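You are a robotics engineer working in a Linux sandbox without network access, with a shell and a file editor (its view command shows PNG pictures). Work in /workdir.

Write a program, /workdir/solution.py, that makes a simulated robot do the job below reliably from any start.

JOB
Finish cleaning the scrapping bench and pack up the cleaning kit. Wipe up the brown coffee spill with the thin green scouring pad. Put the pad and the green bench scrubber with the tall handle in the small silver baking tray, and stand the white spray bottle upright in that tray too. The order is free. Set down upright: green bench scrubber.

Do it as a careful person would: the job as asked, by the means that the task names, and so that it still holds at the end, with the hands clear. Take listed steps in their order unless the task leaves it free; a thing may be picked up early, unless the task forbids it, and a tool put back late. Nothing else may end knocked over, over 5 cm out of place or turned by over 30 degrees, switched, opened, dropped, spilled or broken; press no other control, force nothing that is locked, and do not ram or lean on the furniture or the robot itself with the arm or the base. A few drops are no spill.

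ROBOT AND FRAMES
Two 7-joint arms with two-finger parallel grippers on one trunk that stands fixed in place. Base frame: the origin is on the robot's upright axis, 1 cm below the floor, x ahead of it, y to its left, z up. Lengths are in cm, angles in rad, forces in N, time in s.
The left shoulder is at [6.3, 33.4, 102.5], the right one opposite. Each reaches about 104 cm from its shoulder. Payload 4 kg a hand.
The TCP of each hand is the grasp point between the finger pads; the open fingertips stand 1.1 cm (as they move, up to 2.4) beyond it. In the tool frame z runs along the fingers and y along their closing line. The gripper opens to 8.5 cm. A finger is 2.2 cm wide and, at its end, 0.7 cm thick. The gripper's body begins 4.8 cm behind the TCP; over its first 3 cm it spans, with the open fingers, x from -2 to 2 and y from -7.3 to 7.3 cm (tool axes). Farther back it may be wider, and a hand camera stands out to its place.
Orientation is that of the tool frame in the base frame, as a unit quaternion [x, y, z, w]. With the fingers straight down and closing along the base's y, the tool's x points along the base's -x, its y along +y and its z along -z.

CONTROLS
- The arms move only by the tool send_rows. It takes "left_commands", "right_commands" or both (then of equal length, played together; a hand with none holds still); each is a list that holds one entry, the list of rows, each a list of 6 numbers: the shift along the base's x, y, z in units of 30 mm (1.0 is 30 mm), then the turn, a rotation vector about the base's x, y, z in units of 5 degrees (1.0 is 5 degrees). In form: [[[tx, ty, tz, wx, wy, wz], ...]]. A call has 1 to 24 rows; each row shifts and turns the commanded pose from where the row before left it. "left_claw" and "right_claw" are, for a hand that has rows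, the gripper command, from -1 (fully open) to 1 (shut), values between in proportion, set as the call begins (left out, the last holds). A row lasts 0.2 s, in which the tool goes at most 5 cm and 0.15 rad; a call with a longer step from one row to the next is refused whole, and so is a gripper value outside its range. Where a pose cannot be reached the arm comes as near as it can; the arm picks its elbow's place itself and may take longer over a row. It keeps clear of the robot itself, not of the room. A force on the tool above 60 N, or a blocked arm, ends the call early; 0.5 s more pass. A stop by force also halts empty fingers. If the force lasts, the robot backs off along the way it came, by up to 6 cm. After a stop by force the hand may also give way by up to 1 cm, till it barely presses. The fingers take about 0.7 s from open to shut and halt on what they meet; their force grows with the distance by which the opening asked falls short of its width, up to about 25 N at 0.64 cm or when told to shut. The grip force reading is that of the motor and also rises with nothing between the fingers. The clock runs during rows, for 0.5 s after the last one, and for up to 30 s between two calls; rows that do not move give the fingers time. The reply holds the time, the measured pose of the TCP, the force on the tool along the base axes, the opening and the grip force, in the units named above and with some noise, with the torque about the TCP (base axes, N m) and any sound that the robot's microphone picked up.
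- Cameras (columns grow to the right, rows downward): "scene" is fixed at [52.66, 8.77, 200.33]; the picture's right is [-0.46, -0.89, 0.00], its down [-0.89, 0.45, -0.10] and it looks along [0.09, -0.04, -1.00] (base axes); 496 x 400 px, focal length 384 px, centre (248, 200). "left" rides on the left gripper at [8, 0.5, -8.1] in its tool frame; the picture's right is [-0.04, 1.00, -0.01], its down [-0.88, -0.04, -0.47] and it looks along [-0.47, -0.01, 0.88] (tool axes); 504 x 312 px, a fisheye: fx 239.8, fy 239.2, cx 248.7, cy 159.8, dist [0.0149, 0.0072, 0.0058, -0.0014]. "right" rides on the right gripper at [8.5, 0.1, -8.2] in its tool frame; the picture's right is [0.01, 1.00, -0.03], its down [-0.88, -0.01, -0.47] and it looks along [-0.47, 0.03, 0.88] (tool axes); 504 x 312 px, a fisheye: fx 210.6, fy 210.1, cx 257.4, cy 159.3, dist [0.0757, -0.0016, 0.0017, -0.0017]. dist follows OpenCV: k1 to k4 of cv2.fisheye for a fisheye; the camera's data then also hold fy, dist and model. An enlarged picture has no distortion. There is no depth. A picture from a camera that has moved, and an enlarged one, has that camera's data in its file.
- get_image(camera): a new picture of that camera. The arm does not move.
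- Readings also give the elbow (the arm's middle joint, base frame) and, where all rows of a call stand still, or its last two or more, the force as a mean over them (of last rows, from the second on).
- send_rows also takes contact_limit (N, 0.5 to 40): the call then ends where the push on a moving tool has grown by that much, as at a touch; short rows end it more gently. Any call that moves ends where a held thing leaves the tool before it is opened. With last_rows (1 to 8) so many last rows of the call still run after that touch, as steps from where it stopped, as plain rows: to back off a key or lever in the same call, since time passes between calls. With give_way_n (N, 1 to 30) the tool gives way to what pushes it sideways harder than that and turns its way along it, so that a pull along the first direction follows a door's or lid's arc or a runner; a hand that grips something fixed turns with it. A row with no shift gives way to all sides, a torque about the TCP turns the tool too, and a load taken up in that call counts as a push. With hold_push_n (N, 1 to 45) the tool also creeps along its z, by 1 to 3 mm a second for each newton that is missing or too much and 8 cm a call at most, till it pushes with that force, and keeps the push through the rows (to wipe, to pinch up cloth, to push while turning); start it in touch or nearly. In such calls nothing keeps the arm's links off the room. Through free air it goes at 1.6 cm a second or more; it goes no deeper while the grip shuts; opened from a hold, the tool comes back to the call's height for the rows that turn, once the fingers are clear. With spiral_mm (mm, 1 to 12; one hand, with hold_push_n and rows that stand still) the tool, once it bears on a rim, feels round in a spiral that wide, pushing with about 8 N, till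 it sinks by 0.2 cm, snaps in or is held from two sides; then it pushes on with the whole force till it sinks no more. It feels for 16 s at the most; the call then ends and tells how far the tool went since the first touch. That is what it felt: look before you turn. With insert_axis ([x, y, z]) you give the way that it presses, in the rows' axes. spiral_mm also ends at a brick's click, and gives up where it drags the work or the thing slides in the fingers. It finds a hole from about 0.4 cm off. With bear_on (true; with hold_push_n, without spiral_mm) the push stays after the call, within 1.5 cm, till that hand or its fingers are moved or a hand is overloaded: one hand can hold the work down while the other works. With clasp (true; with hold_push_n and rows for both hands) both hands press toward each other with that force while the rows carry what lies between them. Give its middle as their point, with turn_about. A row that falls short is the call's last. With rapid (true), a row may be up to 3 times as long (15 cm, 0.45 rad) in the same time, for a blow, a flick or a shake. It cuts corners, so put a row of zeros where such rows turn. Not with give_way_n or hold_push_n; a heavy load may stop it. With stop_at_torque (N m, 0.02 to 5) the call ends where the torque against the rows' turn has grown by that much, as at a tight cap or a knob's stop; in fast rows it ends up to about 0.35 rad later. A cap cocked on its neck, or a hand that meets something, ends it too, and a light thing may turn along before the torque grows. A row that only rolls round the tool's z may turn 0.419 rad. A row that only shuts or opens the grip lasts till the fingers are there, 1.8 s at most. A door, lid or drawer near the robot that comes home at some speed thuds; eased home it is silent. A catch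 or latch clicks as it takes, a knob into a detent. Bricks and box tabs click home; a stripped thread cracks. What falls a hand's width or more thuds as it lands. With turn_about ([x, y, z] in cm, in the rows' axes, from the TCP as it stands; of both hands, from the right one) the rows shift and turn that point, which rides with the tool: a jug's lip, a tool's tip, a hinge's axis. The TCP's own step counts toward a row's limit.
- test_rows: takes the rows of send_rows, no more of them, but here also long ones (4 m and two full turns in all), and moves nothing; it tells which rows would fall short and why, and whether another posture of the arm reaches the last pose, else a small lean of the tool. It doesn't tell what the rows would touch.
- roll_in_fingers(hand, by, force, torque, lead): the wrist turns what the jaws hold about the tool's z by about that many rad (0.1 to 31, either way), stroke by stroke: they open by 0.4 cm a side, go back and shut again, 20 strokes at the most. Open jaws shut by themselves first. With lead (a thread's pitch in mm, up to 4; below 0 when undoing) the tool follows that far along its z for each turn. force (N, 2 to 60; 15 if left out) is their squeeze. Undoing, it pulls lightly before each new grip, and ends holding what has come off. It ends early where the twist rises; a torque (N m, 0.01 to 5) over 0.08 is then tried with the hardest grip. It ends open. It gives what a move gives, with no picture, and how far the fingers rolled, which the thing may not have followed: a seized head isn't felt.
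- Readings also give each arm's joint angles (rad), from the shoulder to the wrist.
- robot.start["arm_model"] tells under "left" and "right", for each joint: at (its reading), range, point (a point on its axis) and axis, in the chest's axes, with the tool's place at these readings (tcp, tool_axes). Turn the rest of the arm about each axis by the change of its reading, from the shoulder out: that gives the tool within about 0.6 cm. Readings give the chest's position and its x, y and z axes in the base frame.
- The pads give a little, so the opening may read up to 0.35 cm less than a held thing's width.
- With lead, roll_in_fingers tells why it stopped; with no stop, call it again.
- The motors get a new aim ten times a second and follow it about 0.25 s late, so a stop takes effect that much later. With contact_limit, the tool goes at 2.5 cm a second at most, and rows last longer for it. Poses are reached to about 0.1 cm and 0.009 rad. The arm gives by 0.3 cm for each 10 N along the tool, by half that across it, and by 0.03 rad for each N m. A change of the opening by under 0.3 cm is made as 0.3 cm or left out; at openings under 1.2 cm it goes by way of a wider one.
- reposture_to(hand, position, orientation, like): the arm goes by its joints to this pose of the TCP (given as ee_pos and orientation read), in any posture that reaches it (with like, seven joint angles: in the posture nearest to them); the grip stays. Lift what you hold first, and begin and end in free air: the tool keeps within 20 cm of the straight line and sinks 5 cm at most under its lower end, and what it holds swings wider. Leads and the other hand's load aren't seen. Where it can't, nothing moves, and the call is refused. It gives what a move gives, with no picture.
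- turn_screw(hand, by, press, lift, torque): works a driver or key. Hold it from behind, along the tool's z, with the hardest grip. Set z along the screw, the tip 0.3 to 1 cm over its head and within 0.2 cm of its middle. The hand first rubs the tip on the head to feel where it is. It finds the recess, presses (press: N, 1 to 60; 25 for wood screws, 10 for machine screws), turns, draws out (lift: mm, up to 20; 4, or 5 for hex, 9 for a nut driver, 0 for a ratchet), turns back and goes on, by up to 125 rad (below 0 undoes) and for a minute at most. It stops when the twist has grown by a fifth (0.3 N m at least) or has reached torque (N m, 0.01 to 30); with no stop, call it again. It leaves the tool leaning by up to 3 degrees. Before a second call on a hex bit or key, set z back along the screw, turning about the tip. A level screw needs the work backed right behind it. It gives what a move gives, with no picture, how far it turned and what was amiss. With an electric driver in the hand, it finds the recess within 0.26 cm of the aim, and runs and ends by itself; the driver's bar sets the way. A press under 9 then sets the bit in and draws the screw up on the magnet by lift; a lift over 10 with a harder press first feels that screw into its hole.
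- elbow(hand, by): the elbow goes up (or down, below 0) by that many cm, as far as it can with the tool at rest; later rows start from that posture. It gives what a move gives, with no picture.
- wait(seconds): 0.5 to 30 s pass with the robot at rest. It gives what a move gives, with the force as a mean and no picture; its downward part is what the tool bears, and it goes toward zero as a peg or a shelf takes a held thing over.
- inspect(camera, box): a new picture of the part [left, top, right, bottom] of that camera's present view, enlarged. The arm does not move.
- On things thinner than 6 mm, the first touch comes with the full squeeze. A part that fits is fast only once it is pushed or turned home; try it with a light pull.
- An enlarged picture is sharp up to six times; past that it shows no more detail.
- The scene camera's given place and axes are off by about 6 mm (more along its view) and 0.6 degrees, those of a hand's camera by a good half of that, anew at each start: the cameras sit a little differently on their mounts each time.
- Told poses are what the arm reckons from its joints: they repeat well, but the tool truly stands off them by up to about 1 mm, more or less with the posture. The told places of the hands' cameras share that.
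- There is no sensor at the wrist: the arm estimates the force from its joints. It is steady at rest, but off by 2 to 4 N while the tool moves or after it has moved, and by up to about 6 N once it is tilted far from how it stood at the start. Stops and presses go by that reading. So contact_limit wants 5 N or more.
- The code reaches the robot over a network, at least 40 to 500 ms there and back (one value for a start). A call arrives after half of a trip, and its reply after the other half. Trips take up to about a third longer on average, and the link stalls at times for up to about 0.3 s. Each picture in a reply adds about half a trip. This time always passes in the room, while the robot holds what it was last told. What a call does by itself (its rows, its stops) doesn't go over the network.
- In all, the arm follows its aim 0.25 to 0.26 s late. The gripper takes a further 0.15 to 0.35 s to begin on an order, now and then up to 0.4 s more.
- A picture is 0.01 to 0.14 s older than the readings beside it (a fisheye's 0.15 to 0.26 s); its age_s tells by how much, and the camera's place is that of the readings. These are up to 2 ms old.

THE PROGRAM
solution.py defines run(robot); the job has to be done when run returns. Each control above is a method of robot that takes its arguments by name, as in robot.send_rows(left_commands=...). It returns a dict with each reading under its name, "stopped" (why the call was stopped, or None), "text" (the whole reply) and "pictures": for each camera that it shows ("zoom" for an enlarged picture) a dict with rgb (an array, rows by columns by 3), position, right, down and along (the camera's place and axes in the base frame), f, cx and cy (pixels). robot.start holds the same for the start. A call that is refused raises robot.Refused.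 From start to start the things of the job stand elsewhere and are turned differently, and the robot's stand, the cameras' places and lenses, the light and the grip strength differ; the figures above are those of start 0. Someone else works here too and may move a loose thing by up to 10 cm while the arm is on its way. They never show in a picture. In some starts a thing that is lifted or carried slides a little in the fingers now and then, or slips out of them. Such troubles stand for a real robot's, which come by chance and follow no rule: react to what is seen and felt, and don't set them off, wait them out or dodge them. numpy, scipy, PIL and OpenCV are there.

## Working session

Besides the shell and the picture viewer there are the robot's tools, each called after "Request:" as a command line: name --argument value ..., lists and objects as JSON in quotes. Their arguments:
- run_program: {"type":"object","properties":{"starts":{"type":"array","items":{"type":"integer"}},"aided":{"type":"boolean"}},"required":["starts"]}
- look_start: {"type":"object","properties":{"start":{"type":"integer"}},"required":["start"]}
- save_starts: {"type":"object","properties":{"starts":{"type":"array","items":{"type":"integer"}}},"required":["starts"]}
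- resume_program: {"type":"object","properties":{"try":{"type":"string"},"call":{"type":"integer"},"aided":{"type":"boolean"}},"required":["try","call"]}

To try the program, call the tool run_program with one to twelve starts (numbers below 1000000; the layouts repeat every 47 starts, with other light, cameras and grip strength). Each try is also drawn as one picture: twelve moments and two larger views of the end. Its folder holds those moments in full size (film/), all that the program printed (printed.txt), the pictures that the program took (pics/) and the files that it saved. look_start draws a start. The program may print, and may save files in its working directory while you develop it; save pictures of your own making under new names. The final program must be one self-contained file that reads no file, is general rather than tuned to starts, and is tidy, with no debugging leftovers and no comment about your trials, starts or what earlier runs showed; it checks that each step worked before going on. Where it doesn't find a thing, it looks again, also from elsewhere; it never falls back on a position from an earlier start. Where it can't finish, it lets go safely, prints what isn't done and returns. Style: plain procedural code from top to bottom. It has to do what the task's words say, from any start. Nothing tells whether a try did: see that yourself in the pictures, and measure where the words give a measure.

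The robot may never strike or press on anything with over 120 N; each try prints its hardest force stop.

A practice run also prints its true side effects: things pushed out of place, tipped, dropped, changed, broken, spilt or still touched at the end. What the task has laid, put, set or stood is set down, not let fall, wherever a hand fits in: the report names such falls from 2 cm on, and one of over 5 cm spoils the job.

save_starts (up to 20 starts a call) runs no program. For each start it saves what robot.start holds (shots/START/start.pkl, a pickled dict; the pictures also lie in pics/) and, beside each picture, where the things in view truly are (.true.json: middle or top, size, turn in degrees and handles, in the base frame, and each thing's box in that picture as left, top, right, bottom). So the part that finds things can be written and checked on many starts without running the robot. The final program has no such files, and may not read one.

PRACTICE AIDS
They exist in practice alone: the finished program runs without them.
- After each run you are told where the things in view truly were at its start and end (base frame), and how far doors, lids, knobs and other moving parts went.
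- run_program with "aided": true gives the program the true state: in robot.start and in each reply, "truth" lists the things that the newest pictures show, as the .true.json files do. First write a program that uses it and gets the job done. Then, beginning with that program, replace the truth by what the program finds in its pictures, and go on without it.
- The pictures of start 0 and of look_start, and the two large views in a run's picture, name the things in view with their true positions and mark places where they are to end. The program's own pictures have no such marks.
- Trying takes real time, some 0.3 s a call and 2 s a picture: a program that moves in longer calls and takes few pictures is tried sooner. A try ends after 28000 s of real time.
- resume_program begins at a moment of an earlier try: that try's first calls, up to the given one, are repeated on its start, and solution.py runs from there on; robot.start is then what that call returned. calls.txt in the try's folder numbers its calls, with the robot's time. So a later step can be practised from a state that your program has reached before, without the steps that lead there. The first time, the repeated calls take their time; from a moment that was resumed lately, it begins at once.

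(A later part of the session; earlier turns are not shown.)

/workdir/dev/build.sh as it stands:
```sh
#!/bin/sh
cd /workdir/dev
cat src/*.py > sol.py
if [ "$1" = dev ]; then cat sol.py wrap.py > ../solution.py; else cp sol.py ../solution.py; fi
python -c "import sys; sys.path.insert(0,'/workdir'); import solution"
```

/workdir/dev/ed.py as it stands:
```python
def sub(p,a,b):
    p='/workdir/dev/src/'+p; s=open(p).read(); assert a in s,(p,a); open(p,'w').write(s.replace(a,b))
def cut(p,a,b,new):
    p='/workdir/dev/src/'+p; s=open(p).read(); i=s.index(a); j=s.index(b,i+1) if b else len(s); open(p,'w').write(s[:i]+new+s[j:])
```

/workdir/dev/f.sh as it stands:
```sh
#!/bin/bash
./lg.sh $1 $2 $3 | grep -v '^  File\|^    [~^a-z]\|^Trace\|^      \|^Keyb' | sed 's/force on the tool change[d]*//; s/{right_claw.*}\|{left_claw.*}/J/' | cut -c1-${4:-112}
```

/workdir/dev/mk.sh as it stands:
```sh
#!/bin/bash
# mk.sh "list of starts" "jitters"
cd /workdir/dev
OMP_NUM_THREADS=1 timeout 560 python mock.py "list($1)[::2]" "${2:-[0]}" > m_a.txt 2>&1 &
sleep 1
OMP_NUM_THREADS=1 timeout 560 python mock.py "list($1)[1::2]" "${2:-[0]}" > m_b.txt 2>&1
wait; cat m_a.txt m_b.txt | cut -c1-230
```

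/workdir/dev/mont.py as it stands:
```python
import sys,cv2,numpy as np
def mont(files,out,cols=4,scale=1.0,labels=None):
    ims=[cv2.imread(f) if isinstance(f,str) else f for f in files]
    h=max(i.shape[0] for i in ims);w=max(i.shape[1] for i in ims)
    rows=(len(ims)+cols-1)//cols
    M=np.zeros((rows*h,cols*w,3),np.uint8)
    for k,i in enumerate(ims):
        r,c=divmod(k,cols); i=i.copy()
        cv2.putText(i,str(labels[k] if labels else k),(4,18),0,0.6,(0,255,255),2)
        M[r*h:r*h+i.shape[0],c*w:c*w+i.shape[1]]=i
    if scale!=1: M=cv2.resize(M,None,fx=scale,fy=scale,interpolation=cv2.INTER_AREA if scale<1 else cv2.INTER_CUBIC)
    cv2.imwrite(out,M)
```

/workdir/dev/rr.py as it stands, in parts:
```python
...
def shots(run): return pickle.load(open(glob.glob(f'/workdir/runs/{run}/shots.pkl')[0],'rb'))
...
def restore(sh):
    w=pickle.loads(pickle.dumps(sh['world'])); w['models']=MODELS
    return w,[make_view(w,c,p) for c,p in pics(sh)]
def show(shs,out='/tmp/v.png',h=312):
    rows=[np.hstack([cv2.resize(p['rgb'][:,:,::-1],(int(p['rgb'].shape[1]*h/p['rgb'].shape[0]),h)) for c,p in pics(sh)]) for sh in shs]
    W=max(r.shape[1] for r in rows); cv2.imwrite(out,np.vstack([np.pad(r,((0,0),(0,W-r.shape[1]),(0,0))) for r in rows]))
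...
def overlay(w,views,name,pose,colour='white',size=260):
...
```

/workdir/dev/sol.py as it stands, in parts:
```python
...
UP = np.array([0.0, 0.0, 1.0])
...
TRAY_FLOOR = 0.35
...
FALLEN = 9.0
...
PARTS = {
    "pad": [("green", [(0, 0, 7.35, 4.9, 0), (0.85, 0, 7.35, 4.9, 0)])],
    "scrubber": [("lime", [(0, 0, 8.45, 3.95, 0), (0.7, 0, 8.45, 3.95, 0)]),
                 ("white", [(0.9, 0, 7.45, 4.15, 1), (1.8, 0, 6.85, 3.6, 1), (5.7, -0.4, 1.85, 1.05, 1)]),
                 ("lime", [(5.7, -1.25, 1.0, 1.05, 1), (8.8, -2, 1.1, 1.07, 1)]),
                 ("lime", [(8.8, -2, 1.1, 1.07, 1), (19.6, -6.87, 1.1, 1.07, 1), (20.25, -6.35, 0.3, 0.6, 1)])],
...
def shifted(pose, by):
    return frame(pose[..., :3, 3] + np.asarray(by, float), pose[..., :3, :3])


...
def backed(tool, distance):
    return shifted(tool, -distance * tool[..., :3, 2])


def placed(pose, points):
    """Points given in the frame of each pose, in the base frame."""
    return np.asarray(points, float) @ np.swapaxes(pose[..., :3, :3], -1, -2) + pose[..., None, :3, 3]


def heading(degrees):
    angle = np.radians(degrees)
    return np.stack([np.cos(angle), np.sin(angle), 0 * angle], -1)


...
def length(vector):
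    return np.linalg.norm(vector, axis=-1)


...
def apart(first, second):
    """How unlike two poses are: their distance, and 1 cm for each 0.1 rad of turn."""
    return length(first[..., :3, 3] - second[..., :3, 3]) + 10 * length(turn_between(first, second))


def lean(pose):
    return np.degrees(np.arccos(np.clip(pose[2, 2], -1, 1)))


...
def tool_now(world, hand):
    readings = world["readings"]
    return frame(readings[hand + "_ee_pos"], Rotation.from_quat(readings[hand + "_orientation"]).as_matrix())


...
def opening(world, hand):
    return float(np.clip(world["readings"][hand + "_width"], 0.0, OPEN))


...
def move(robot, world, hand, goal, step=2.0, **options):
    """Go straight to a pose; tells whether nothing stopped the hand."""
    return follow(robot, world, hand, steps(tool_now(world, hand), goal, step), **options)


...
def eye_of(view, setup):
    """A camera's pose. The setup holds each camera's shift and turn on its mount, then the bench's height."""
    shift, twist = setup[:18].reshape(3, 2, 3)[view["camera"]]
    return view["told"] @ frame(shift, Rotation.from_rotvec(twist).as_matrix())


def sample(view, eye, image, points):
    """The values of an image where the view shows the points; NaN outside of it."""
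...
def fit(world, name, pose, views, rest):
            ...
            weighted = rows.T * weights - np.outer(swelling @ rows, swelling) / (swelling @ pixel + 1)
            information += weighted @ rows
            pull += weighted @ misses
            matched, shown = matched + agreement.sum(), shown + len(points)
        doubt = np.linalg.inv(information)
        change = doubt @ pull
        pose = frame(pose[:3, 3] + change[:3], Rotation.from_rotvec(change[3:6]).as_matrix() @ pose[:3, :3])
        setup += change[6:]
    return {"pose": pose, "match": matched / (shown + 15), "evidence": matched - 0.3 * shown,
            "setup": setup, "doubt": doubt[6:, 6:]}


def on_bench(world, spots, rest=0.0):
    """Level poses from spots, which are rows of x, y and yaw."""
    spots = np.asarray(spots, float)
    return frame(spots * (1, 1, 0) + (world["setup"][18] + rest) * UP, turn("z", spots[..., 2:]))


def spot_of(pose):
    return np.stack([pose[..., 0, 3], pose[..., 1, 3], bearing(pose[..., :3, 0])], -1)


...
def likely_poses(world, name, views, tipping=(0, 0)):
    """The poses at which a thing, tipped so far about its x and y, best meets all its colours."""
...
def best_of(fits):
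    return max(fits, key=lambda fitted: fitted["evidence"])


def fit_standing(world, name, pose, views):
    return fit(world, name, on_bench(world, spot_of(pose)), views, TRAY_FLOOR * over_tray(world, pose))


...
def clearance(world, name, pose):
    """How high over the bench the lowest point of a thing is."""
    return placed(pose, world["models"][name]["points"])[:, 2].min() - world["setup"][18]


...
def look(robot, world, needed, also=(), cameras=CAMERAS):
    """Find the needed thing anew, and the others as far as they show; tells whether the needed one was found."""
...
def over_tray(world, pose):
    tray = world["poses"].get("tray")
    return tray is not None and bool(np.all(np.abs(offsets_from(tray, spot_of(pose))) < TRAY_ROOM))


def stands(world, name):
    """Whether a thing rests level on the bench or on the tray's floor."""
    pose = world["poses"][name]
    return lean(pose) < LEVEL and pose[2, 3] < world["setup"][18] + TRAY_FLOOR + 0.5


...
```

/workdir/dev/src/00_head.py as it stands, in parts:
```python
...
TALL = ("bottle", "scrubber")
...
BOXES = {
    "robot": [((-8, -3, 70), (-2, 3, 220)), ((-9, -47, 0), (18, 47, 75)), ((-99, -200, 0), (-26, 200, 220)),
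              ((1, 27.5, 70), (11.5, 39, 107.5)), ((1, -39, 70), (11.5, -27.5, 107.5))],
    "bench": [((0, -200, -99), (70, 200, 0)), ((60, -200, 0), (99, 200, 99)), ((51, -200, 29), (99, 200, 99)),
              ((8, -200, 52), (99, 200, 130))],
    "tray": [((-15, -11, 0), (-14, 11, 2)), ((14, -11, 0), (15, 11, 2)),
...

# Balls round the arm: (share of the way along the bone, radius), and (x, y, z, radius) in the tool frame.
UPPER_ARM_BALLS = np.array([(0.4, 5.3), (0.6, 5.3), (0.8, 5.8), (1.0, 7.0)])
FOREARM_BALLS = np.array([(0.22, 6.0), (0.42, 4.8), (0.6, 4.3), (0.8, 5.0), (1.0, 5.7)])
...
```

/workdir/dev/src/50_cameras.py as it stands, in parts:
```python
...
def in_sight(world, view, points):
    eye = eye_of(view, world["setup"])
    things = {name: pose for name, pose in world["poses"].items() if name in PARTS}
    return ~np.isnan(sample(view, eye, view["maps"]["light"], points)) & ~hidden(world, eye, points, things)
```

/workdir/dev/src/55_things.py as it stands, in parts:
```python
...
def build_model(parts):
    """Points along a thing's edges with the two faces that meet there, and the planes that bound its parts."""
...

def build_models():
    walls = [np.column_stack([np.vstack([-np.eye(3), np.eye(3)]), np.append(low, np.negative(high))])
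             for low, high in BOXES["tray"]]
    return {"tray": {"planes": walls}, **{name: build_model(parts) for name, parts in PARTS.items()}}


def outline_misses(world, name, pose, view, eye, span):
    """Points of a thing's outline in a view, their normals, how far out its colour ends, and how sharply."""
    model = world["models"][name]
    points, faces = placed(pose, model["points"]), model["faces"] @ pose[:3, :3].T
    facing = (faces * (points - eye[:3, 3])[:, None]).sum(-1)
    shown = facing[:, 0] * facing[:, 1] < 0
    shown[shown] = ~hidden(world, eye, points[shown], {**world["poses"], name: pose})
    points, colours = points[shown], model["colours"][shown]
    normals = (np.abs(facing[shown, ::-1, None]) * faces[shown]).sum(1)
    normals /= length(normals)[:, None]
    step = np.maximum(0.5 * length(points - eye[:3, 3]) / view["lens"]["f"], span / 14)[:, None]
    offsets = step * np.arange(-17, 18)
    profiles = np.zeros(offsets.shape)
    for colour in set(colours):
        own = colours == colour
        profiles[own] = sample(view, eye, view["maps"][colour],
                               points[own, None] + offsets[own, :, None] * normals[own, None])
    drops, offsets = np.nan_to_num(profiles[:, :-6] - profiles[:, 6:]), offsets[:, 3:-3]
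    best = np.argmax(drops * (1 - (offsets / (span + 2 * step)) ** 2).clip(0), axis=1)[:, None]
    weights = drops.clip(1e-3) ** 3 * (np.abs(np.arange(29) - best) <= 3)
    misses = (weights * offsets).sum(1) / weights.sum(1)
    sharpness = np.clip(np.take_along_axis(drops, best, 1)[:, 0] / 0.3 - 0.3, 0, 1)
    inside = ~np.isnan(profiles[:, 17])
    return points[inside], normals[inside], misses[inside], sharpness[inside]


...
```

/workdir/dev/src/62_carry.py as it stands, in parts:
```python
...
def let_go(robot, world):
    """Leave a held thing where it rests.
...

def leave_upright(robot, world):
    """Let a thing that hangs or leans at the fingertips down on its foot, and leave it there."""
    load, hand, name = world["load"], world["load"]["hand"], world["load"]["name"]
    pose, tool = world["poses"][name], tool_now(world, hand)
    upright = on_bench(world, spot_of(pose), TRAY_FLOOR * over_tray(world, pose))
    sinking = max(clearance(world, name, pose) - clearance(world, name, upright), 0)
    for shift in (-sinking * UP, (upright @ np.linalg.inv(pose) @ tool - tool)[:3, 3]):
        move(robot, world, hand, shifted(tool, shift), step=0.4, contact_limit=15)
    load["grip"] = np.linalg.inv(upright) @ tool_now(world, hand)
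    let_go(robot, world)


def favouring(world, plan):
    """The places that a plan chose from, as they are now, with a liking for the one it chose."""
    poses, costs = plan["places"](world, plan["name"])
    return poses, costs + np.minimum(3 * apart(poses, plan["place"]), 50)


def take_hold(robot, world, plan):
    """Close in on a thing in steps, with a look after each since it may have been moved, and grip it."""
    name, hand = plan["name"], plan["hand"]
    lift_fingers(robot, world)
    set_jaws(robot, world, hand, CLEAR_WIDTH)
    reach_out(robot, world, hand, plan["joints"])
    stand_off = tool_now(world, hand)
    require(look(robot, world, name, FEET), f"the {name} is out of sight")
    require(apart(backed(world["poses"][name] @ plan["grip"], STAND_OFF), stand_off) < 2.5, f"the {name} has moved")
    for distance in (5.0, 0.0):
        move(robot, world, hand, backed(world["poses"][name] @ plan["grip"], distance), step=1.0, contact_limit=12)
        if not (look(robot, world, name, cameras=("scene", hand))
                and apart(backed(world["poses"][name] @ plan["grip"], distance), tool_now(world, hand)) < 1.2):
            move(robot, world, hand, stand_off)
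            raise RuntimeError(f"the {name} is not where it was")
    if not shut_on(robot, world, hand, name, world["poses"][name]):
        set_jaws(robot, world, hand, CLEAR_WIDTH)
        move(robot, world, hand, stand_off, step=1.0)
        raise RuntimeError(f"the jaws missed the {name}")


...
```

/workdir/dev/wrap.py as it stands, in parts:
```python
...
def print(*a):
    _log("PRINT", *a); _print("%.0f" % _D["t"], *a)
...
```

Request:
run_program --starts '[67,55,63,65,66,70,71,73,58,48]' --aided true

```text
start 67: the program ran to its end; ended at 344 s after 201 calls; force stops 0; side effects: scouring pad was laid on the spill, not wiped over it; picture: runs/024_start67/film.png
truly, at the start (base frame, cm): scouring pad middle [77.3, -8.5, 91.6], turned 146.0 degrees; baking tray middle [63.6, 30.6, 92.1], turned -74.0 degrees; bench scrubber middle [87.9, 45.9, 101.3], turned -110.0 degrees; sanitiser bottle middle [93.7, 8.1, 104.6], turned 178.0 degrees
truly, at the end (base frame, cm): scouring pad middle [77.3, -8.5, 91.6], turned 146.0 degrees; baking tray middle [63.6, 30.6, 92.1], turned -74.0 degrees; bench scrubber middle [87.9, 45.9, 101.3], turned -110.0 degrees; sanitiser bottle middle [56.2, 34.9, 105.0], turned -74.0 degrees; sanitiser bottle trigger middle [55.2, 38.4, 114.1], turned to -0.0 degrees (shut 0.0, open 20.0)
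truly, parts that move: sanitiser bottle trigger turns from 0 (shut) to 20 (open) degrees: -0 at the start, -0 to -0 on the way, -0 at the end
47 Trouble: the bottle is not where it was
107 Trouble: the bottle slid to the fingertips
148 Trouble: the bottle slipped out of the fingers
197 Trouble: the bottle is not where it was
232 Trouble: the bottle slipped out of the fingers
343 Done: the spill is wiped up and the kit stands in the tray.
t 343 cpu 86

start 55: the program ran to its end; ended at 427 s after 192 calls; force stops 0; side effects: sanitiser spray is still touched; scouring pad was laid on the spill, not wiped over it; picture: runs/024_start55/film.png
truly, at the start (base frame, cm): scouring pad middle [73.2, -11.5, 92.3], turned 147.0 degrees; baking tray middle [61.4, 14.1, 92.9], turned 168.0 degrees; bench scrubber middle [73.3, 35.0, 102.0], turned -145.0 degrees; sanitiser bottle middle [94.1, -36.8, 105.4], turned -157.0 degrees
truly, at the end (base frame, cm): scouring pad middle [73.2, -11.3, 92.3], turned 146.0 degrees; baking tray middle [61.4, 14.1, 92.9], turned 168.0 degrees; bench scrubber middle [73.3, 35.0, 102.0], turned -145.0 degrees; sanitiser bottle middle [70.3, -10.9, 109.7], turned 147.0 degrees; sanitiser bottle trigger middle [73.6, -13.0, 118.7], turned to -0.0 degrees (shut 0.0, open 20.0); mug middle [83.4, -21.8, 151.6], turned -159.0 degrees
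truly, parts that move: rinse tap lever turns from 0 (shut) to 60 (open) degrees: -0 at the start, -0 to -0 on the way, -0 at the end; sanitiser bottle trigger turns from 0 (shut) to 20 (open) degrees: -0 at the start, -0 to -0 on the way, -0 at the end
63 Trouble: the bottle slipped out of the fingers
149 Trouble: the bottle slipped out of the fingers
220 Trouble: the bottle slipped out of the fingers
 time abort

t 427 cpu 69

start 63: the program ran to its end; ended at 404 s after 227 calls; force stops 0; side effects: scouring pad was laid on the spill, not wiped over it; picture: runs/024_start63/film.png
truly, at the start (base frame, cm): scouring pad middle [49.6, -62.8, 91.6], turned -173.0 degrees; baking tray middle [54.8, -34.0, 92.1], turned -47.0 degrees; bench scrubber middle [94.1, -39.5, 101.3], turned -58.0 degrees; sanitiser bottle middle [54.1, -90.5, 104.6], turned 116.0 degrees
truly, at the end (base frame, cm): scouring pad middle [49.6, -62.8, 91.6], turned -173.0 degrees; baking tray middle [54.8, -34.0, 92.1], turned -47.0 degrees; bench scrubber middle [94.1, -39.5, 101.3], turned -58.0 degrees; sanitiser bottle middle [63.5, -35.3, 105.0], turned 133.0 degrees; mug middle [48.2, -79.6, 150.8], turned 162.0 degrees
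truly, parts that move: sanitiser bottle trigger turns from 0 (shut) to 20 (open) degrees: -0 at the start, -0 to -0 on the way, -0 at the end; cloth cupboard left door turns from 0 (shut) to 105 (open) degrees: 0 at the start, 0 to 0 on the way, 0 at the end; rinse tap lever turns from 0 (shut) to 60 (open) degrees: -0 at the start, -0 to -0 on the way, -0 at the end
80 Trouble: the bottle slid to the fingertips
136 Trouble: the bottle slipped out of the fingers
310 Trouble: the bottle slipped out of the fingers
403 Done: the spill is wiped up and the kit stands in the tray.
t 403 cpu 87

start 65: the program ran to its end; ended at 364 s after 163 calls; force stops 0; side effects: scouring pad was laid on the spill, not wiped over it; picture: runs/024_start65/film.png
truly, at the start (base frame, cm): scouring pad middle [65.2, 8.6, 92.1], turned 20.0 degrees; baking tray middle [51.2, 36.8, 92.6], turned 69.0 degrees; bench scrubber middle [90.5, -19.8, 101.8], turned 97.0 degrees; sanitiser bottle middle [80.6, 37.2, 105.1], turned -88.0 degrees
truly, at the end (base frame, cm): scouring pad middle [65.2, 8.6, 92.1], turned 20.0 degrees; baking tray middle [51.2, 36.8, 92.6], turned 69.0 degrees; bench scrubber middle [90.5, -19.8, 101.8], turned 97.0 degrees; sanitiser bottle middle [53.6, 28.4, 105.5], turned -110.0 degrees; sanitiser bottle trigger middle [54.8, 31.8, 114.6], turned to -0.0 degrees (shut 0.0, open 20.0)
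truly, parts that move: sanitiser bottle trigger turns from 0 (shut) to 20 (open) degrees: -0 at the start, -0 to -0 on the way, -0 at the end; mug cupboard left door turns from 0 (shut) to 105 (open) degrees: 0 at the start, 0 to 0 on the way, 0 at the end
86 Trouble: the bottle slid to the fingertips
164 Trouble: the bottle slipped out of the fingers
230 Trouble: the bottle slipped out of the fingers
361 Done: the spill is wiped up and the kit stands in the tray.
t 361 cpu 58

start 66: the program ran to its end; ended at 344 s after 203 calls; force stops 0; side effects: scouring pad was laid on the spill, not wiped over it; picture: runs/024_start66/film.png
truly, at the start (base frame, cm): scouring pad middle [91.2, -21.5, 92.7], turned 15.0 degrees; baking tray middle [58.5, 25.6, 93.2], turned -141.0 degrees; bench scrubber middle [85.2, 14.9, 102.4], turned -86.0 degrees; sanitiser bottle middle [85.4, -35.4, 105.7], turned 121.0 degrees
truly, at the end (base frame, cm): scouring pad middle [91.2, -21.5, 92.7], turned 15.0 degrees; baking tray middle [58.5, 25.6, 93.2], turned -141.0 degrees; bench scrubber middle [85.2, 14.9, 102.4], turned -86.0 degrees; sanitiser bottle middle [57.3, 17.5, 106.1], turned -140.0 degrees; sanitiser bottle trigger middle [60.1, 19.8, 115.2], turned to -0.0 degrees (shut 0.0, open 20.0)
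truly, parts that move: sanitiser bottle trigger turns from 0 (shut) to 20 (open) degrees: -0 at the start, -0 to -0 on the way, -0 at the end
56 Trouble: the bottle slipped out of the fingers
132 Trouble: the bottle slipped out of the fingers
210 Trouble: the bottle slipped out of the fingers
344 Done: the spill is wiped up and the kit stands in the tray.
t 344 cpu 64

start 70: the program ran to its end; ended at 405 s after 237 calls; force stops 0; side effects: scouring pad was laid on the spill, not wiped over it; picture: runs/024_start70/film.png
truly, at the start (base frame, cm): scouring pad middle [54.7, -67.5, 92.4], turned 80.0 degrees; baking tray middle [65.2, -20.2, 92.9], turned 89.0 degrees; bench scrubber middle [93.1, -32.1, 102.1], turned -135.0 degrees; sanitiser bottle middle [59.5, -87.8, 105.4], turned -158.0 degrees
truly, at the end (base frame, cm): scouring pad middle [54.7, -67.5, 92.4], turned 80.0 degrees; baking tray middle [65.2, -20.2, 92.9], turned 89.0 degrees; bench scrubber middle [93.1, -32.1, 102.1], turned -135.0 degrees; sanitiser bottle middle [70.6, -26.6, 105.8], turned -90.0 degrees
truly, parts that move: sanitiser bottle trigger turns from 0 (shut) to 20 (open) degrees: -0 at the start, -0 to -0 on the way, -0 at the end; mug cupboard right door turns from 0 (shut) to 105 (open) degrees: 0 at the start, 0 to 0 on the way, 0 at the end; rinse tap lever turns from 0 (shut) to 60 (open) degrees: -0 at the start, -0 to -0 on the way, -0 at the end; mug cupboard left door turns from 0 (shut) to 105 (open) degrees: 0 at the start, 0 to 0 on the way, 0 at the end
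64 Trouble: the bottle slipped out of the fingers
108 Trouble: the bottle is not where it was
134 Trouble: the bottle is not where it was
172 Trouble: the bottle slipped out of the fingers
217 Trouble: the bottle has moved
272 Trouble: the bottle slipped out of the fingers
318 Trouble: the bottle is not where it was
405 Done: the spill is wiped up and the kit stands in the tray.
t 405 cpu 99

start 71: the program ran to its end; ended at 423 s after 289 calls; force stops 0; side effects: scouring pad was laid on the spill, not wiped over it; picture: runs/024_start71/film.png
truly, at the start (base frame, cm): scouring pad middle [82.9, -3.6, 91.7], turned 114.0 degrees; baking tray middle [52.5, 29.3, 92.3], turned -19.0 degrees; bench scrubber middle [85.2, 27.5, 101.4], turned 91.0 degrees; sanitiser bottle middle [99.8, -11.4, 104.8], turned -137.0 degrees
truly, at the end (base frame, cm): scouring pad middle [82.9, -3.6, 91.7], turned 114.0 degrees; baking tray middle [52.5, 29.3, 92.3], turned -19.0 degrees; bench scrubber middle [83.7, 22.2, 101.4], turned 95.0 degrees; sanitiser bottle middle [99.8, -11.4, 104.8], turned -137.0 degrees
truly, parts that move: sanitiser bottle trigger turns from 0 (shut) to 20 (open) degrees: -0 at the start, -0 to -0 on the way, -0 at the end
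 time abort

t 424 cpu 125

start 73: the program ran to its end; ended at 358 s after 196 calls; force stops 0; side effects: scouring pad was laid on the spill, not wiped over it; picture: runs/024_start73/film.png
truly, at the start (base frame, cm): scouring pad middle [89.1, 18.4, 91.7], turned -60.0 degrees; baking tray middle [62.0, 32.2, 92.2], turned 110.0 degrees; bench scrubber middle [85.2, 44.2, 101.4], turned 38.0 degrees; sanitiser bottle middle [97.0, -28.9, 104.7], turned -178.0 degrees
truly, at the end (base frame, cm): scouring pad middle [89.1, 18.4, 91.7], turned -60.0 degrees; baking tray middle [62.0, 32.2, 92.2], turned 110.0 degrees; bench scrubber middle [85.2, 44.2, 101.4], turned 38.0 degrees; sanitiser bottle middle [58.9, 24.3, 105.1], turned -69.0 degrees; sanitiser bottle trigger middle [57.6, 27.7, 114.2], turned to -0.0 degrees (shut 0.0, open 20.0)
truly, parts that move: mug cupboard right door turns from 0 (shut) to 105 (open) degrees: 18.3 at the start, 18.3 to 18.3 on the way, 18.3 at the end; sanitiser bottle trigger turns from 0 (shut) to 20 (open) degrees: -0 at the start, -0 to -0 on the way, -0 at the end; rinse tap lever turns from 0 (shut) to 60 (open) degrees: -0 at the start, -0 to -0 on the way, -0 at the end
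78 Trouble: the bottle slid to the fingertips
132 Trouble: the bottle slipped out of the fingers
176 Trouble: the bottle clings to the fingers
230 Trouble: the bottle slipped out of the fingers
357 Done: the spill is wiped up and the kit stands in the tray.
t 357 cpu 66

start 58: the program ran to its end; ended at 107 s after 56 calls; force stops 0; side effects: scouring pad was laid on the spill, not wiped over it; picture: runs/024_start58/film.png
truly, at the start (base frame, cm): scouring pad middle [91.1, -4.5, 91.9], turned 168.0 degrees; baking tray middle [64.2, 14.6, 92.5], turned 3.0 degrees; bench scrubber middle [88.2, 16.8, 101.6], turned -82.0 degrees; sanitiser bottle middle [80.2, -15.6, 104.9], turned 16.0 degrees; sanitiser bottle trigger middle [76.6, -16.6, 114.0], turned to -0.0 degrees (shut 0.0, open 20.0)
truly, at the end (base frame, cm): scouring pad middle [91.1, -4.5, 91.9], turned 168.0 degrees; baking tray middle [64.2, 14.6, 92.5], turned 3.0 degrees; bench scrubber middle [88.2, 16.8, 101.6], turned -82.0 degrees; sanitiser bottle middle [70.7, 9.6, 105.3], turned 4.0 degrees; sanitiser bottle trigger middle [67.1, 9.4, 114.4], turned to -0.0 degrees (shut 0.0, open 20.0)
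truly, parts that move: sanitiser bottle trigger turns from 0 (shut) to 20 (open) degrees: -0 at the start, -0 to -0 on the way, -0 at the end; rinse tap lever turns from 0 (shut) to 60 (open) degrees: -0 at the start, -0 to -0 on the way, -0 at the end
105 Done: the spill is wiped up and the kit stands in the tray.
t 105 cpu 22

start 48: the program ran to its end; ended at 330 s after 199 calls; force stops 0; side effects: scouring pad was laid on the spill, not wiped over it; picture: runs/024_start48/film.png
truly, at the start (base frame, cm): scouring pad middle [80.2, -16.8, 91.9], turned 96.0 degrees; baking tray middle [58.0, 39.5, 92.4], turned 124.0 degrees; bench scrubber middle [93.1, 14.9, 101.6], turned 38.0 degrees; sanitiser bottle middle [97.6, -5.2, 104.9], turned 79.0 degrees
truly, at the end (base frame, cm): scouring pad middle [80.2, -16.8, 91.9], turned 96.0 degrees; baking tray middle [58.0, 39.5, 92.4], turned 124.0 degrees; bench scrubber middle [93.1, 14.9, 101.6], turned 38.0 degrees; sanitiser bottle middle [66.6, 37.2, 105.3], turned 123.0 degrees; sanitiser bottle trigger middle [68.6, 34.2, 114.3], turned to -0.0 degrees (shut 0.0, open 20.0)
truly, parts that move: sanitiser bottle trigger turns from 0 (shut) to 20 (open) degrees: -0 at the start, -0 to -0 on the way, -0 at the end
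56 Trouble: the bottle slipped out of the fingers
115 Trouble: the bottle slipped out of the fingers
178 Trouble: the bottle slipped out of the fingers
230 Trouble: the bottle is not where it was
330 Done: the spill is wiped up and the kit stands in the tray.
t 330 cpu 75
```

```bash
cd /workdir/dev && for r in 67 70 48; do echo == $r; ./f.sh 024_start$r 0 300 130 | grep -B7 "not where\|has moved" | grep -v "^[0-9]* repo\|survey\|set_down\|pad m\|take_hold" | cut -c1-120; done
```

```text
== 67
    #1 bottle m0.44 [94.0 8.2 177.9] err [0.6 0.1 -0.5] yaw -0.1 
    #1 tray NOT FOUND [63.9 30.8 106.5] err [0.3 0.2 -0.7] yaw 0.5 
12 send l 9 [88.2 9.2 110.7] F[-3 -1 -1] w6.05 {cl: 12}
    #2 bottle m0.44 [93.7 8.1 177.3] err [0.3 -0.0 -0.5] yaw -0.7 
15 send l 5 [92.8 8.3 109.9] F[-3 -1 -2] w6.05 {cl: 12}
    #3 bottle NOT FOUND m0.33 [93.7 8.1 177.3] err [0.3 -0.0 -0.5] yaw -0.7 
18 send l 7 [80.1 10.7 112.0] F[0 -2 -1] w6.05
18 PRINT Trouble: the bottle is not where it was
--
    #19 bottle m0.48 [95.6 8.4 175.7] err [0.7 -0.2 -0.5] yaw 0.7 
102 send l 9 [90.4 11.0 110.6] F[-2 -0 -0] w6.01 {cl: 12}
    #20 bottle m0.44 [95.8 8.4 177.0] err [0.9 -0.2 -0.8] yaw 2.0 
105 send l 6 [94.9 8.7 109.7] F[-2 1 -1] w6.01 {cl: 12}
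    #21 bottle NOT FOUND m0.36 [95.8 8.4 177.0] err [0.9 -0.2 -0.8] yaw 2.0 
108 send l 7 [83.3 15.3 112.0] F[-0 -0 -1] w6.01
108 PRINT Trouble: the bottle is not where it was
== 70
    #8 bottle m0.43 [59.1 -87.8 -158.3] err [-0.1 0.0 -0.3] yaw 0.7 
50 send r 9 [53.4 -86.2 110.7] F[-0 -1 -2] w5.99 {cl: 12}
    #9 bottle m0.37 [59.2 -87.9 -158.9] err [0.0 -0.1 -0.3] yaw 0.1 
53 send r 6 [58.4 -87.7 110.7] F[0 -2 -1] w5.96 {cl: 12}
    #10 bottle NOT FOUND m0.31 [59.2 -87.9 -158.9] err [0.0 -0.1 -0.3] yaw 0.1 
56 send r 7 [45.4 -84.2 110.9] F[-0 -0 0] w5.99
56 PRINT Trouble: the bottle is not where it was
--
    #12 bottle m0.42 [59.2 -87.9 -158.4] err [-0.1 -0.1 -0.3] yaw 0.6 
65 send r 9 [53.5 -86.2 110.7] F[0 -1 -2] w5.99 {cl: 12}
    #13 bottle m0.36 [59.3 -87.9 -159.0] err [0.1 -0.1 -0.3] yaw -0.0 
68 send r 6 [58.4 -87.7 110.7] F[-1 -2 -1] w5.99 {cl: 12}
    #14 bottle NOT FOUND m0.31 [59.3 -87.9 -159.0] err [0.1 -0.1 -0.3] yaw -0.0 
71 send r 7 [45.4 -84.5 110.7] F[-1 -1 -1] w5.99
71 PRINT Trouble: the bottle is not where it was
--
116 REFUSED reposture_to it found no way there; nothing moved [-1.44 0.40 0.56 2.15 0.63 -1.56 -0.24] [-1.62 0.04 0.04 2
    #23 bottle m0.45 [58.3 -87.8 -163.3] err [-0.0 -0.8 -0.4] yaw -4.3 
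124 PRINT Trouble: the bottle has moved
--
    #32 bottle m0.43 [58.3 -87.1 -158.8] err [-0.1 -0.1 -0.4] yaw 1.2 
175 send r 9 [52.9 -84.7 109.8] F[-0 -2 -1] w5.99 {cl: 12}
    #33 bottle m0.38 [58.4 -87.1 -159.0] err [0.1 -0.1 -0.4] yaw 1.0 
178 send r 6 [57.5 -86.7 109.7] F[0 -1 -1] w5.99 {cl: 12}
    #34 bottle NOT FOUND m0.32 [58.4 -87.1 -159.0] err [0.1 -0.1 -0.4] yaw 1.0 
181 send r 7 [45.4 -81.7 109.8] F[0 -2 -0] w5.99
181 PRINT Trouble: the bottle is not where it was
== 48
130 REFUSED reposture_to it found no way there; nothing moved [0.60 0.99 0.00 1.37 -0.55 -1.02 0.38] [0.46 0.74 -0.11 1.
    #22 bottle m0.52 [97.1 -5.1 76.7] err [-0.4 -0.3 -0.1] yaw 0.7 
136 send l 8 [91.3 -4.6 108.7] F[1 1 4] w6.05 {cl: 12}
    #23 bottle m0.38 [97.3 -5.1 72.6] err [-0.3 -0.3 -0.1] yaw -3.4 
139 send l 4 [83.6 -3.3 107.7] F[1 1 4] w6.05
139 PRINT Trouble: the bottle is not where it was
```

```bash
cd /workdir/dev && ./f.sh 024_start73 0 300 130 | grep -B42 -A3 "clings" | grep -v "survey\|set_down\|pad m\|take_hold" | cut -c1-120; grep -v " send \| repo \|views\|    " ../runs/024_start55/log.txt | tail -22 | cut -c1-80 | grep -v "^ *File\|^Trace"
```

```text
61 send r 1 [95.5 -28.7 110.7] F[-3 4 2] w5.02 J in[-6.0 -0.0 1.0] z13.1 tilt0
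62 send r 6 [92.9 -28.4 110.7] F[-0 3 1] w5.02 in[-6.0 -0.1 3.6] z13.1 tilt0
63 send r 1 [92.8 -28.4 110.7] F[-3 4 2] w0.00 J in[-5.9 0.0 4.0] z13.2 tilt1
64 send r 9 [92.9 -28.4 116.2] F[-1 3 -8] w0.00 in[-8.5 0.1 2.6] z16.0 tilt13
64 PRINT Trouble: the bottle slipped out of the fingers
64 step_away
    #11 bottle m0.38 [93.0 -28.9 176.7] err [0.1 -0.2 0.3] yaw -4.3 lean 9.6/13
67 leave_upright
68 send r 6 [92.9 -28.4 114.2] F[-0 2 -7] w0.00 {cl: 15} in[-8.5 0.1 2.6] z14.1 tilt13
69 send r 10 [89.2 -28.1 113.2] F[-2 4 2] w0.00 {cl: 15} in[-8.1 0.2 3.5] z13.5 tilt6
69 let_go
70 MOVED bottle [0.0 -0.6 0.0] 7
70 send r 1 [89.3 -28.1 113.0] F[-2 3 3] w1.58 J
71 send r 2 [89.2 -28.1 111.9] F[-2 3 2] w1.58
72 MOVED bottle [-1.4 0.8 -0.3] 0
72 send r 7 [85.8 -27.7 112.0] F[0 2 -0] w1.58
75 MOVED bottle [1.3 0.0 0.3] 5
75 send r 5 [89.2 -28.1 112.0] F[-2 2 2] w1.58
    #12 bottle NOT FOUND m0.60 [93.0 -28.9 176.7] err [0.8 -0.3 0.1] yaw -4.3 lean 0.0/5
76 send r 2 [89.2 -28.1 111.1] F[-2 3 5] w1.58
77 MOVED bottle [-1.3 0.0 -0.3] 0
77 send r 7 [85.7 -27.6 110.9] F[1 2 0] w1.58
80 MOVED bottle [1.3 0.0 0.3] 5
80 send r 5 [89.1 -28.2 111.1] F[-3 4 2] w1.58
    #13 bottle NOT FOUND m0.58 [93.0 -28.9 176.7] err [0.8 -0.3 0.1] yaw -4.3 lean 0.0/5
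81 send r 1 [89.1 -28.2 111.1] F[-2 4 2] w0.76 J
82 send r 2 [89.2 -28.1 110.7] F[-3 4 3] w0.76
83 MOVED bottle [-1.6 0.0 -0.4] 0
83 send r 7 [85.8 -27.7 110.5] F[1 3 0] w0.76
86 MOVED bottle [1.6 -0.1 0.4] 7
86 send r 5 [89.2 -28.1 110.6] F[-3 4 2] w0.76
    #14 bottle NOT FOUND m0.59 [93.0 -28.9 176.7] err [0.5 -0.2 0.0] yaw -4.3 lean 0.0/7
87 MOVED bottle [-1.6 -0.8 -0.3] 4
87 send r 1 [89.3 -28.1 110.6] F[-0 4 1] w8.51 J
88 MOVED bottle [0.0 1.4 0.0] 2
88 send r 1 [89.2 -28.1 110.5] F[-1 4 2] w8.51
89 MOVED bottle [0.0 -0.4 -0.1] 1
89 send r 7 [85.7 -27.7 110.5] F[1 4 2] w8.51
92 send r 6 [89.3 -28.1 110.4] F[-3 2 2] w8.51
    #15 bottle NOT FOUND m0.61 [93.0 -28.9 176.7] err [2.1 -0.3 0.4] yaw -5.3 
93 send r 21 [79.2 -26.8 113.2] F[1 3 1] w8.51
93 PRINT Trouble: the bottle clings to the fingers
94 repo r 66 -38 125 
95 repo r 58 -39 124 
96 repo r 45 -31 130 
 118  257.7 survey
 122  259.4 stand_up
 122  259.4 take_hold
 138  314.6 set_down
 152  340.5 let_go
 165  365.7 survey
 169  367.6 take_hold
 184  410.5 set_down
 193  426.8 Traceback (most recent call last):
KeyboardInterrupt: time abort
```

```bash
cd /workdir/dev && cat > tq.py <<'EOF'
from ed import *
cut('62_carry.py', 'def leave_upright(', 'def favouring(', '''def leave_upright(robot, world):
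    """Let a thing that hangs or leans at the fingertips down on its foot, and leave it there."""
    load, hand, name = world["load"], world["load"]["hand"], world["load"]["name"]
    for _ in range(3):
        pose, tool = world["poses"][name], tool_now(world, hand)
        upright = on_bench(world, spot_of(pose), TRAY_FLOOR * over_tray(world, pose))
        sinking = max(clearance(world, name, pose) - clearance(world, name, upright), 0)
        for shift in (-sinking * UP, (upright @ np.linalg.inv(pose) @ tool - tool)[:3, 3]):
            move(robot, world, hand, shifted(tool, shift), step=0.4, contact_limit=15)
        load["grip"] = np.linalg.inv(upright) @ tool_now(world, hand)
        look(robot, world, name)
        if stands(world, name) and lean(pose) < FALLEN:
            break
    let_go(robot, world)


''')
from rr import *
rows=[]
for r,ks in (('024_start67',(3,21)),('024_start70',(10,)),('024_start48',(23,))):
    sh=shots(r)
    for k in ks:
        w,v=restore(sh[k]); n='bottle'; u=fit_standing(w,n,w['poses'][n],v); b=best_of([fit_standing(w,n,p,v) for p in likely_poses(w,n,v)])
        print(r,k,'unmoved %.2f %.0f'%(u['match'],u['evidence']),spot_of(u['pose']),'best %.2f %.0f'%(b['match'],b['evidence']),spot_of(b['pose']))
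        rows.append(overlay(w,v,n,u['pose'])[:,:1040])
cv2.imwrite('/tmp/v.png',np.vstack(rows))
EOF
python tq.py
```

```text
024_start67 3 unmoved 0.31 6 [ 93.37   8.14 178.6 ] best 0.25 -3 [ 91.19   8.2  159.04]
024_start67 21 unmoved 0.32 10 [ 95.3    8.71 178.8 ] best 0.32 9 [ 95.31   8.7  178.94]
024_start70 10 unmoved 0.31 7 [  59.27  -87.85 -159.26] best 0.31 8 [  59.29  -87.85 -159.06]
024_start48 23 unmoved 0.37 30 [97.25 -5.14 72.62] best 0.36 25 [97.41 -5.18 65.48]
```

View /tmp/v.png

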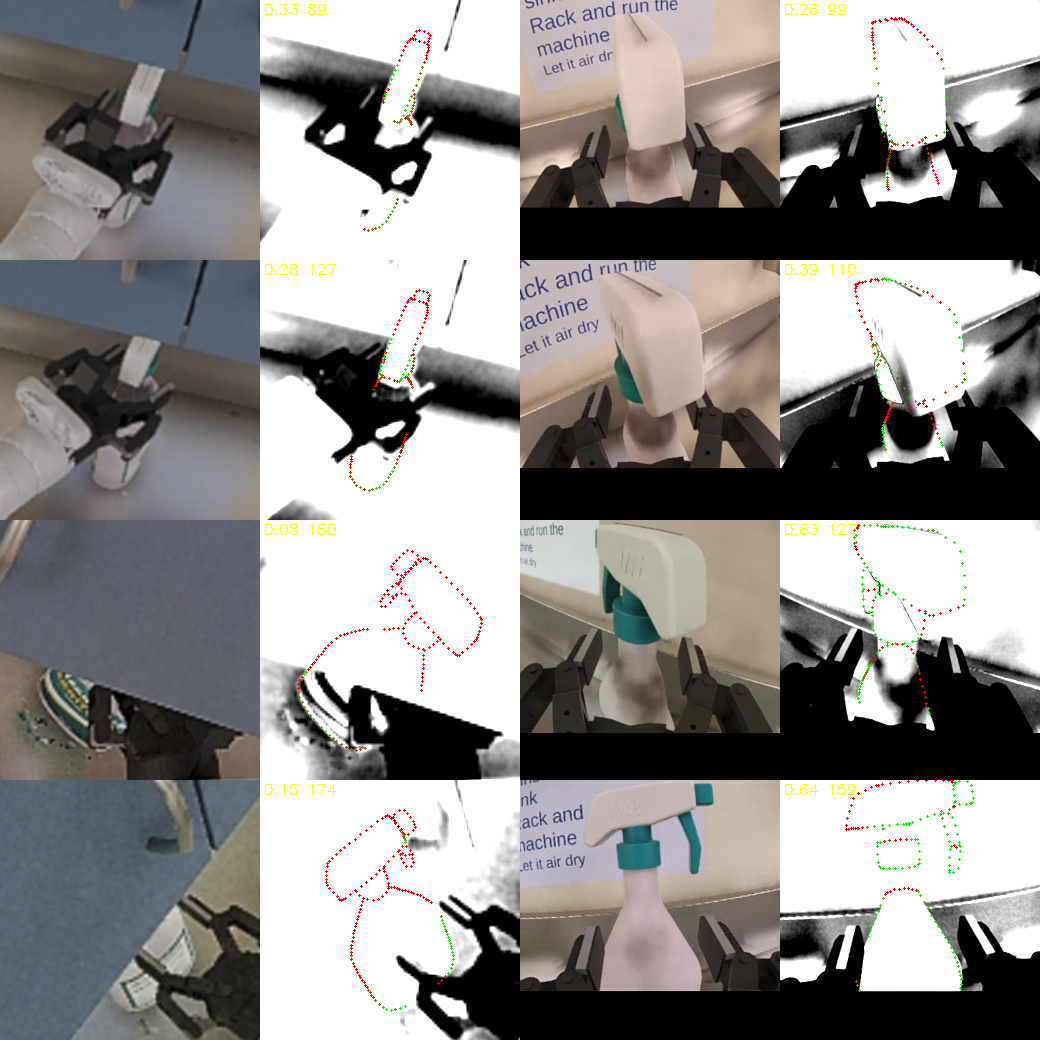

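```bash
cd /workdir/dev && cat > tq.py <<'EOF'
from rr import *
import glob
seen=set(); A=[]; ims=[]
for f in sorted(glob.glob('/workdir/runs/019_*/shots.pkl')+glob.glob('/workdir/runs/02[134]*/shots.pkl')):
    i=int(f.split('start')[1].split('/')[0])%47
    if i in seen: continue
    seen.add(i); sh=pickle.load(open(f,'rb')); w,_=restore(sh[-1]); _,v=restore(sh[0]); v=v[0]; B=w['poses']['bench']; eye=eye_of(v,w['setup'])
    d,s=np.meshgrid(np.arange(40,90,.5),np.arange(-70,70,1.),indexing='ij'); c=placed(np.linalg.inv(B),[eye[:3,3]])[0]
    P=placed(B,np.stack([d,s+c[1],0*d],-1)); t=sample(v,eye,v['maps']['tint'],P); g=np.nanmean(t[3:]-t[:-3],1)*np.minimum(np.isfinite(t[3:]).sum(1)/40,1); k=d[np.nanargmax(g)+1,0]+.25
    print(i,c.round(1),k,'edge at h55: %.1f'%(c[0]+(k-c[0])*(c[2]-55)/c[2]),end=' | '); A.append((c[0],c[2],k))
    ims.append(np.nan_to_num(np.stack([sample(v,eye,v['lens']['rgb'][:,:,j].astype(float),P) for j in (2,1,0)],-1)).astype(np.uint8)[::-1])
ims+=[ims[0]*0]*(-len(ims)%6); cv2.imwrite('/tmp/v.png',np.vstack([np.hstack(ims[i:i+6]) for i in range(0,len(ims),6)]))
EOF
python tq.py 2>&1 | grep -v Warn
```

```text
1 [-52.2  68.1 119.2] 84.75 edge at h55: 21.5 | 10 [  8.3 -30.2 118.8] 53.75 edge at h55: 32.7 | 11 [ 3.9 19.8 99.8] 66.75 edge at h55: 32.1 | 14 [ 10.9 -27.7 102.7] 58.25 edge at h55: 32.9 | 15 [-11.3   7.1 104. ] 79.75 edge at h55: 31.6 | 19 [  8.8   0.1 109.5] 57.25 edge at h55: 32.9 | 21 [-9.  25.1 98.7] 83.75 edge at h55: 32.1 | 22 [-13.6 -17.6 116.7] 72.75 edge at h55: 32.0 | 25 [ -6.  -16.3 105.9] 73.75 edge at h55: 32.3 | 27 [-18.6 -22.2 111.8] 80.75 edge at h55: 31.9 | 29 [ -6.8   6.5 105.7] 74.75 edge at h55: 32.3 | 3 [ -5.3  33.4 107. ] 72.25 edge at h55: 32.4 | 2 [ -1.3 -23.  106. ] 42.75 edge at h55: 19.9 | 5 [  9.3 -22.4 122.1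] 51.75 edge at h55: 32.6 | 7 [-16.6  15.7 115.1] 76.75 edge at h55: 32.1 | 8 [  2.2 -19.3 121.9] 42.75 edge at h55: 24.4 | 9 [ -8.1   0.3 110.8] 72.25 edge at h55: 32.4 | 16 [12.6 88.6 70. ] 43.75 edge at h55: 19.3 | 18 [ -8.   10.3 110. ] 72.25 edge at h55: 32.1 | 20 [-12.9  -8.7 121.6] 70.25 edge at h55: 32.6 | 0 [ -6.9  30.9 100. ] 79.75 edge at h55: 32.1 | 6 [ -8.4 -17.3 118.2] 68.25 edge at h55: 32.6 | 23 [  5.2   1.6 111.6] 59.75 edge at h55: 32.9 | 24 [  5.2  40.1 101. ] 64.75 edge at h55: 32.3 | 26 [-12.    7.9 112.7] 74.25 edge at h55: 32.2 | 
```

View /tmp/v.png

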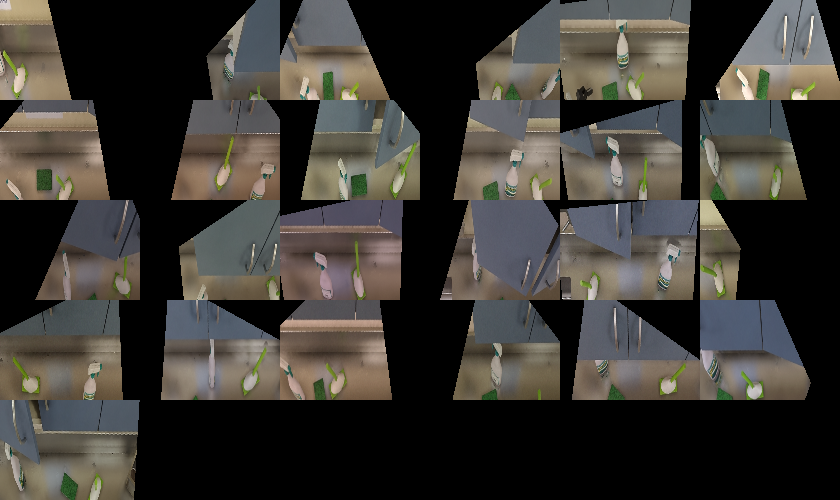

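```bash
cd /workdir/dev && cat > tq.py <<'EOF'
from ed import *
cut('55_things.py','def build_models():','def outline_misses(','''def build_models():
    """The models of the things, and the planes that bound what else may hide them: the tray's walls, the cupboard."""
    def bounds(boxes):
        return {"planes": [np.column_stack([np.vstack([-np.eye(3), np.eye(3)]), np.append(low, np.negative(high))])
                           for low, high in boxes]}

    things = {name: build_model(parts) for name, parts in PARTS.items()}
    return {**things, "tray": bounds(BOXES["tray"]), "bench": bounds([CUPBOARD])}


''')
sub('00_head.py','''
# Balls round the arm''','''CUPBOARD = ((33, -200, 53), (99, 200, 130))

# Balls round the arm''')
sub('50_cameras.py','''    things = {name: pose for name, pose in world["poses"].items() if name in PARTS}''','''    things = {name: pose for name, pose in world["poses"].items() if name != "tray"}''')
EOF
python tq.py; cat > t20.py <<'EOF'
from rr import *
import glob,sys
g=np.random.default_rng(1); good=[]; bad=[]
for f in sorted(glob.glob(f'/workdir/runs/{sys.argv[1]}_*/shots.pkl')):
    sh=pickle.load(open(f,'rb')); c=0
    for k,s in enumerate(sh):
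        w0=s['world']
        if len(s['pics'])!=2 or w0['pressing'] or w0['load'] or abs(opening(w0,w0['working'])-6)>.2: continue
        c+=1
        if c>6: break
        w,v=restore(s); T=tool_now(w,w['working']); n=min(TALL,key=lambda n:length((w['poses'][n]-T)[:2,3]))
        P=w['poses'][n]; u=fit_standing(w,n,P,v); b=best_of([fit_standing(w,n,p,v) for p in likely_poses(w,n,v)])
        good.append((u['match'],f.split('/')[3],k,n))
        for _ in range(6):
            x=fit_standing(w,n,shifted(P,g.uniform(3,10)*heading(g.uniform(0,360))),v)
            if length((x['pose']-u['pose'])[:2,3])>1.5: bad.append((x['match'],x['evidence']+12>b['evidence']))
print(len(good),[(round(float(a),2),*b) for a,*b in sorted(good)[:8]]); bad=np.array(bad); print(len(bad),np.percentile(bad[:,0],[50,90,99,100]),np.sort(bad[bad[:,1]>0,0])[::-1][:20])
EOF
(OMP_NUM_THREADS=1 python t20.py 019 > /tmp/a.txt &) ; sleep 2; OMP_NUM_THREADS=1 python t20.py 024; sleep 20; cat /tmp/a.txt
```

```text
56 [(0.09, '024_start63', 19, 'bottle'), (0.12, '024_start63', 20, 'bottle'), (0.35, '024_start67', 3, 'bottle'), (0.42, '024_start67', 14, 'bottle'), (0.45, '024_start67', 7, 'bottle'), (0.45, '024_start67', 2, 'bottle'), (0.46, '024_start67', 13, 'bottle'), (0.49, '024_start63', 10, 'bottle')]
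298 [0.12 0.23 0.33 0.4 ] [0.31 0.31 0.25 0.25 0.13]
52 [(0.58, '019_start27', 23, 'scrubber'), (0.58, '019_start10', 26, 'bottle'), (0.6, '019_start3', 22, 'bottle'), (0.61, '019_start11', 32, 'scrubber'), (0.62, '019_start25', 31, 'bottle'), (0.65, '019_start3', 21, 'bottle'), (0.65, '019_start19', 18, 'bottle'), (0.65, '019_start11', 23, 'bottle')]
268 [0.1  0.2  0.32 0.38] [0.21]
```

```bash
cd /workdir/dev && cat > tq.py <<'EOF'
from ed import *
sub('62_carry.py','''    for distance in (5.0, 0.0):
        move(robot, world, hand, backed(world["poses"][name] @ plan["grip"], distance), step=1.0, contact_limit=12)
        if not (look(robot, world, name, cameras=("scene", hand))
                and apart(backed(world["poses"][name] @ plan["grip"], distance), tool_now(world, hand)) < 1.2):
''','''    for distance, tolerance in ((5.0, 2.0), (0.0, 1.3)):
        move(robot, world, hand, backed(world["poses"][name] @ plan["grip"], distance), step=1.0, contact_limit=12)
        if not (look(robot, world, name, cameras=("scene", hand))
                and apart(backed(world["poses"][name] @ plan["grip"], distance), tool_now(world, hand)) < tolerance):
''')
EOF
python tq.py; ./mk.sh "range(30)" "[2]" | grep -v "gap[01].[0-9]  | \(pad:. \)\(bot:[lr0-9]* \|scr:. \)*Done"; ./build.sh dev
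```

```text
14/2 t233 cpu10 pics90 drag62 gap1.2 slide0.9 | pad:r bot:l22 scr:r Done
28/2 t290 cpu12 pics99 drag92 gap1.2 LIMIT0.0 | pad:l bot:r82 scr:l Done
1/2 t276 cpu12 pics93 drag73 gap1.2 scr1.1 | pad:l scr:l bot:l134 Done
11/2 t318 cpu13 pics110 drag116 gap1.2 bot1.2 | pad:r bot:r142 scr:r Done
```

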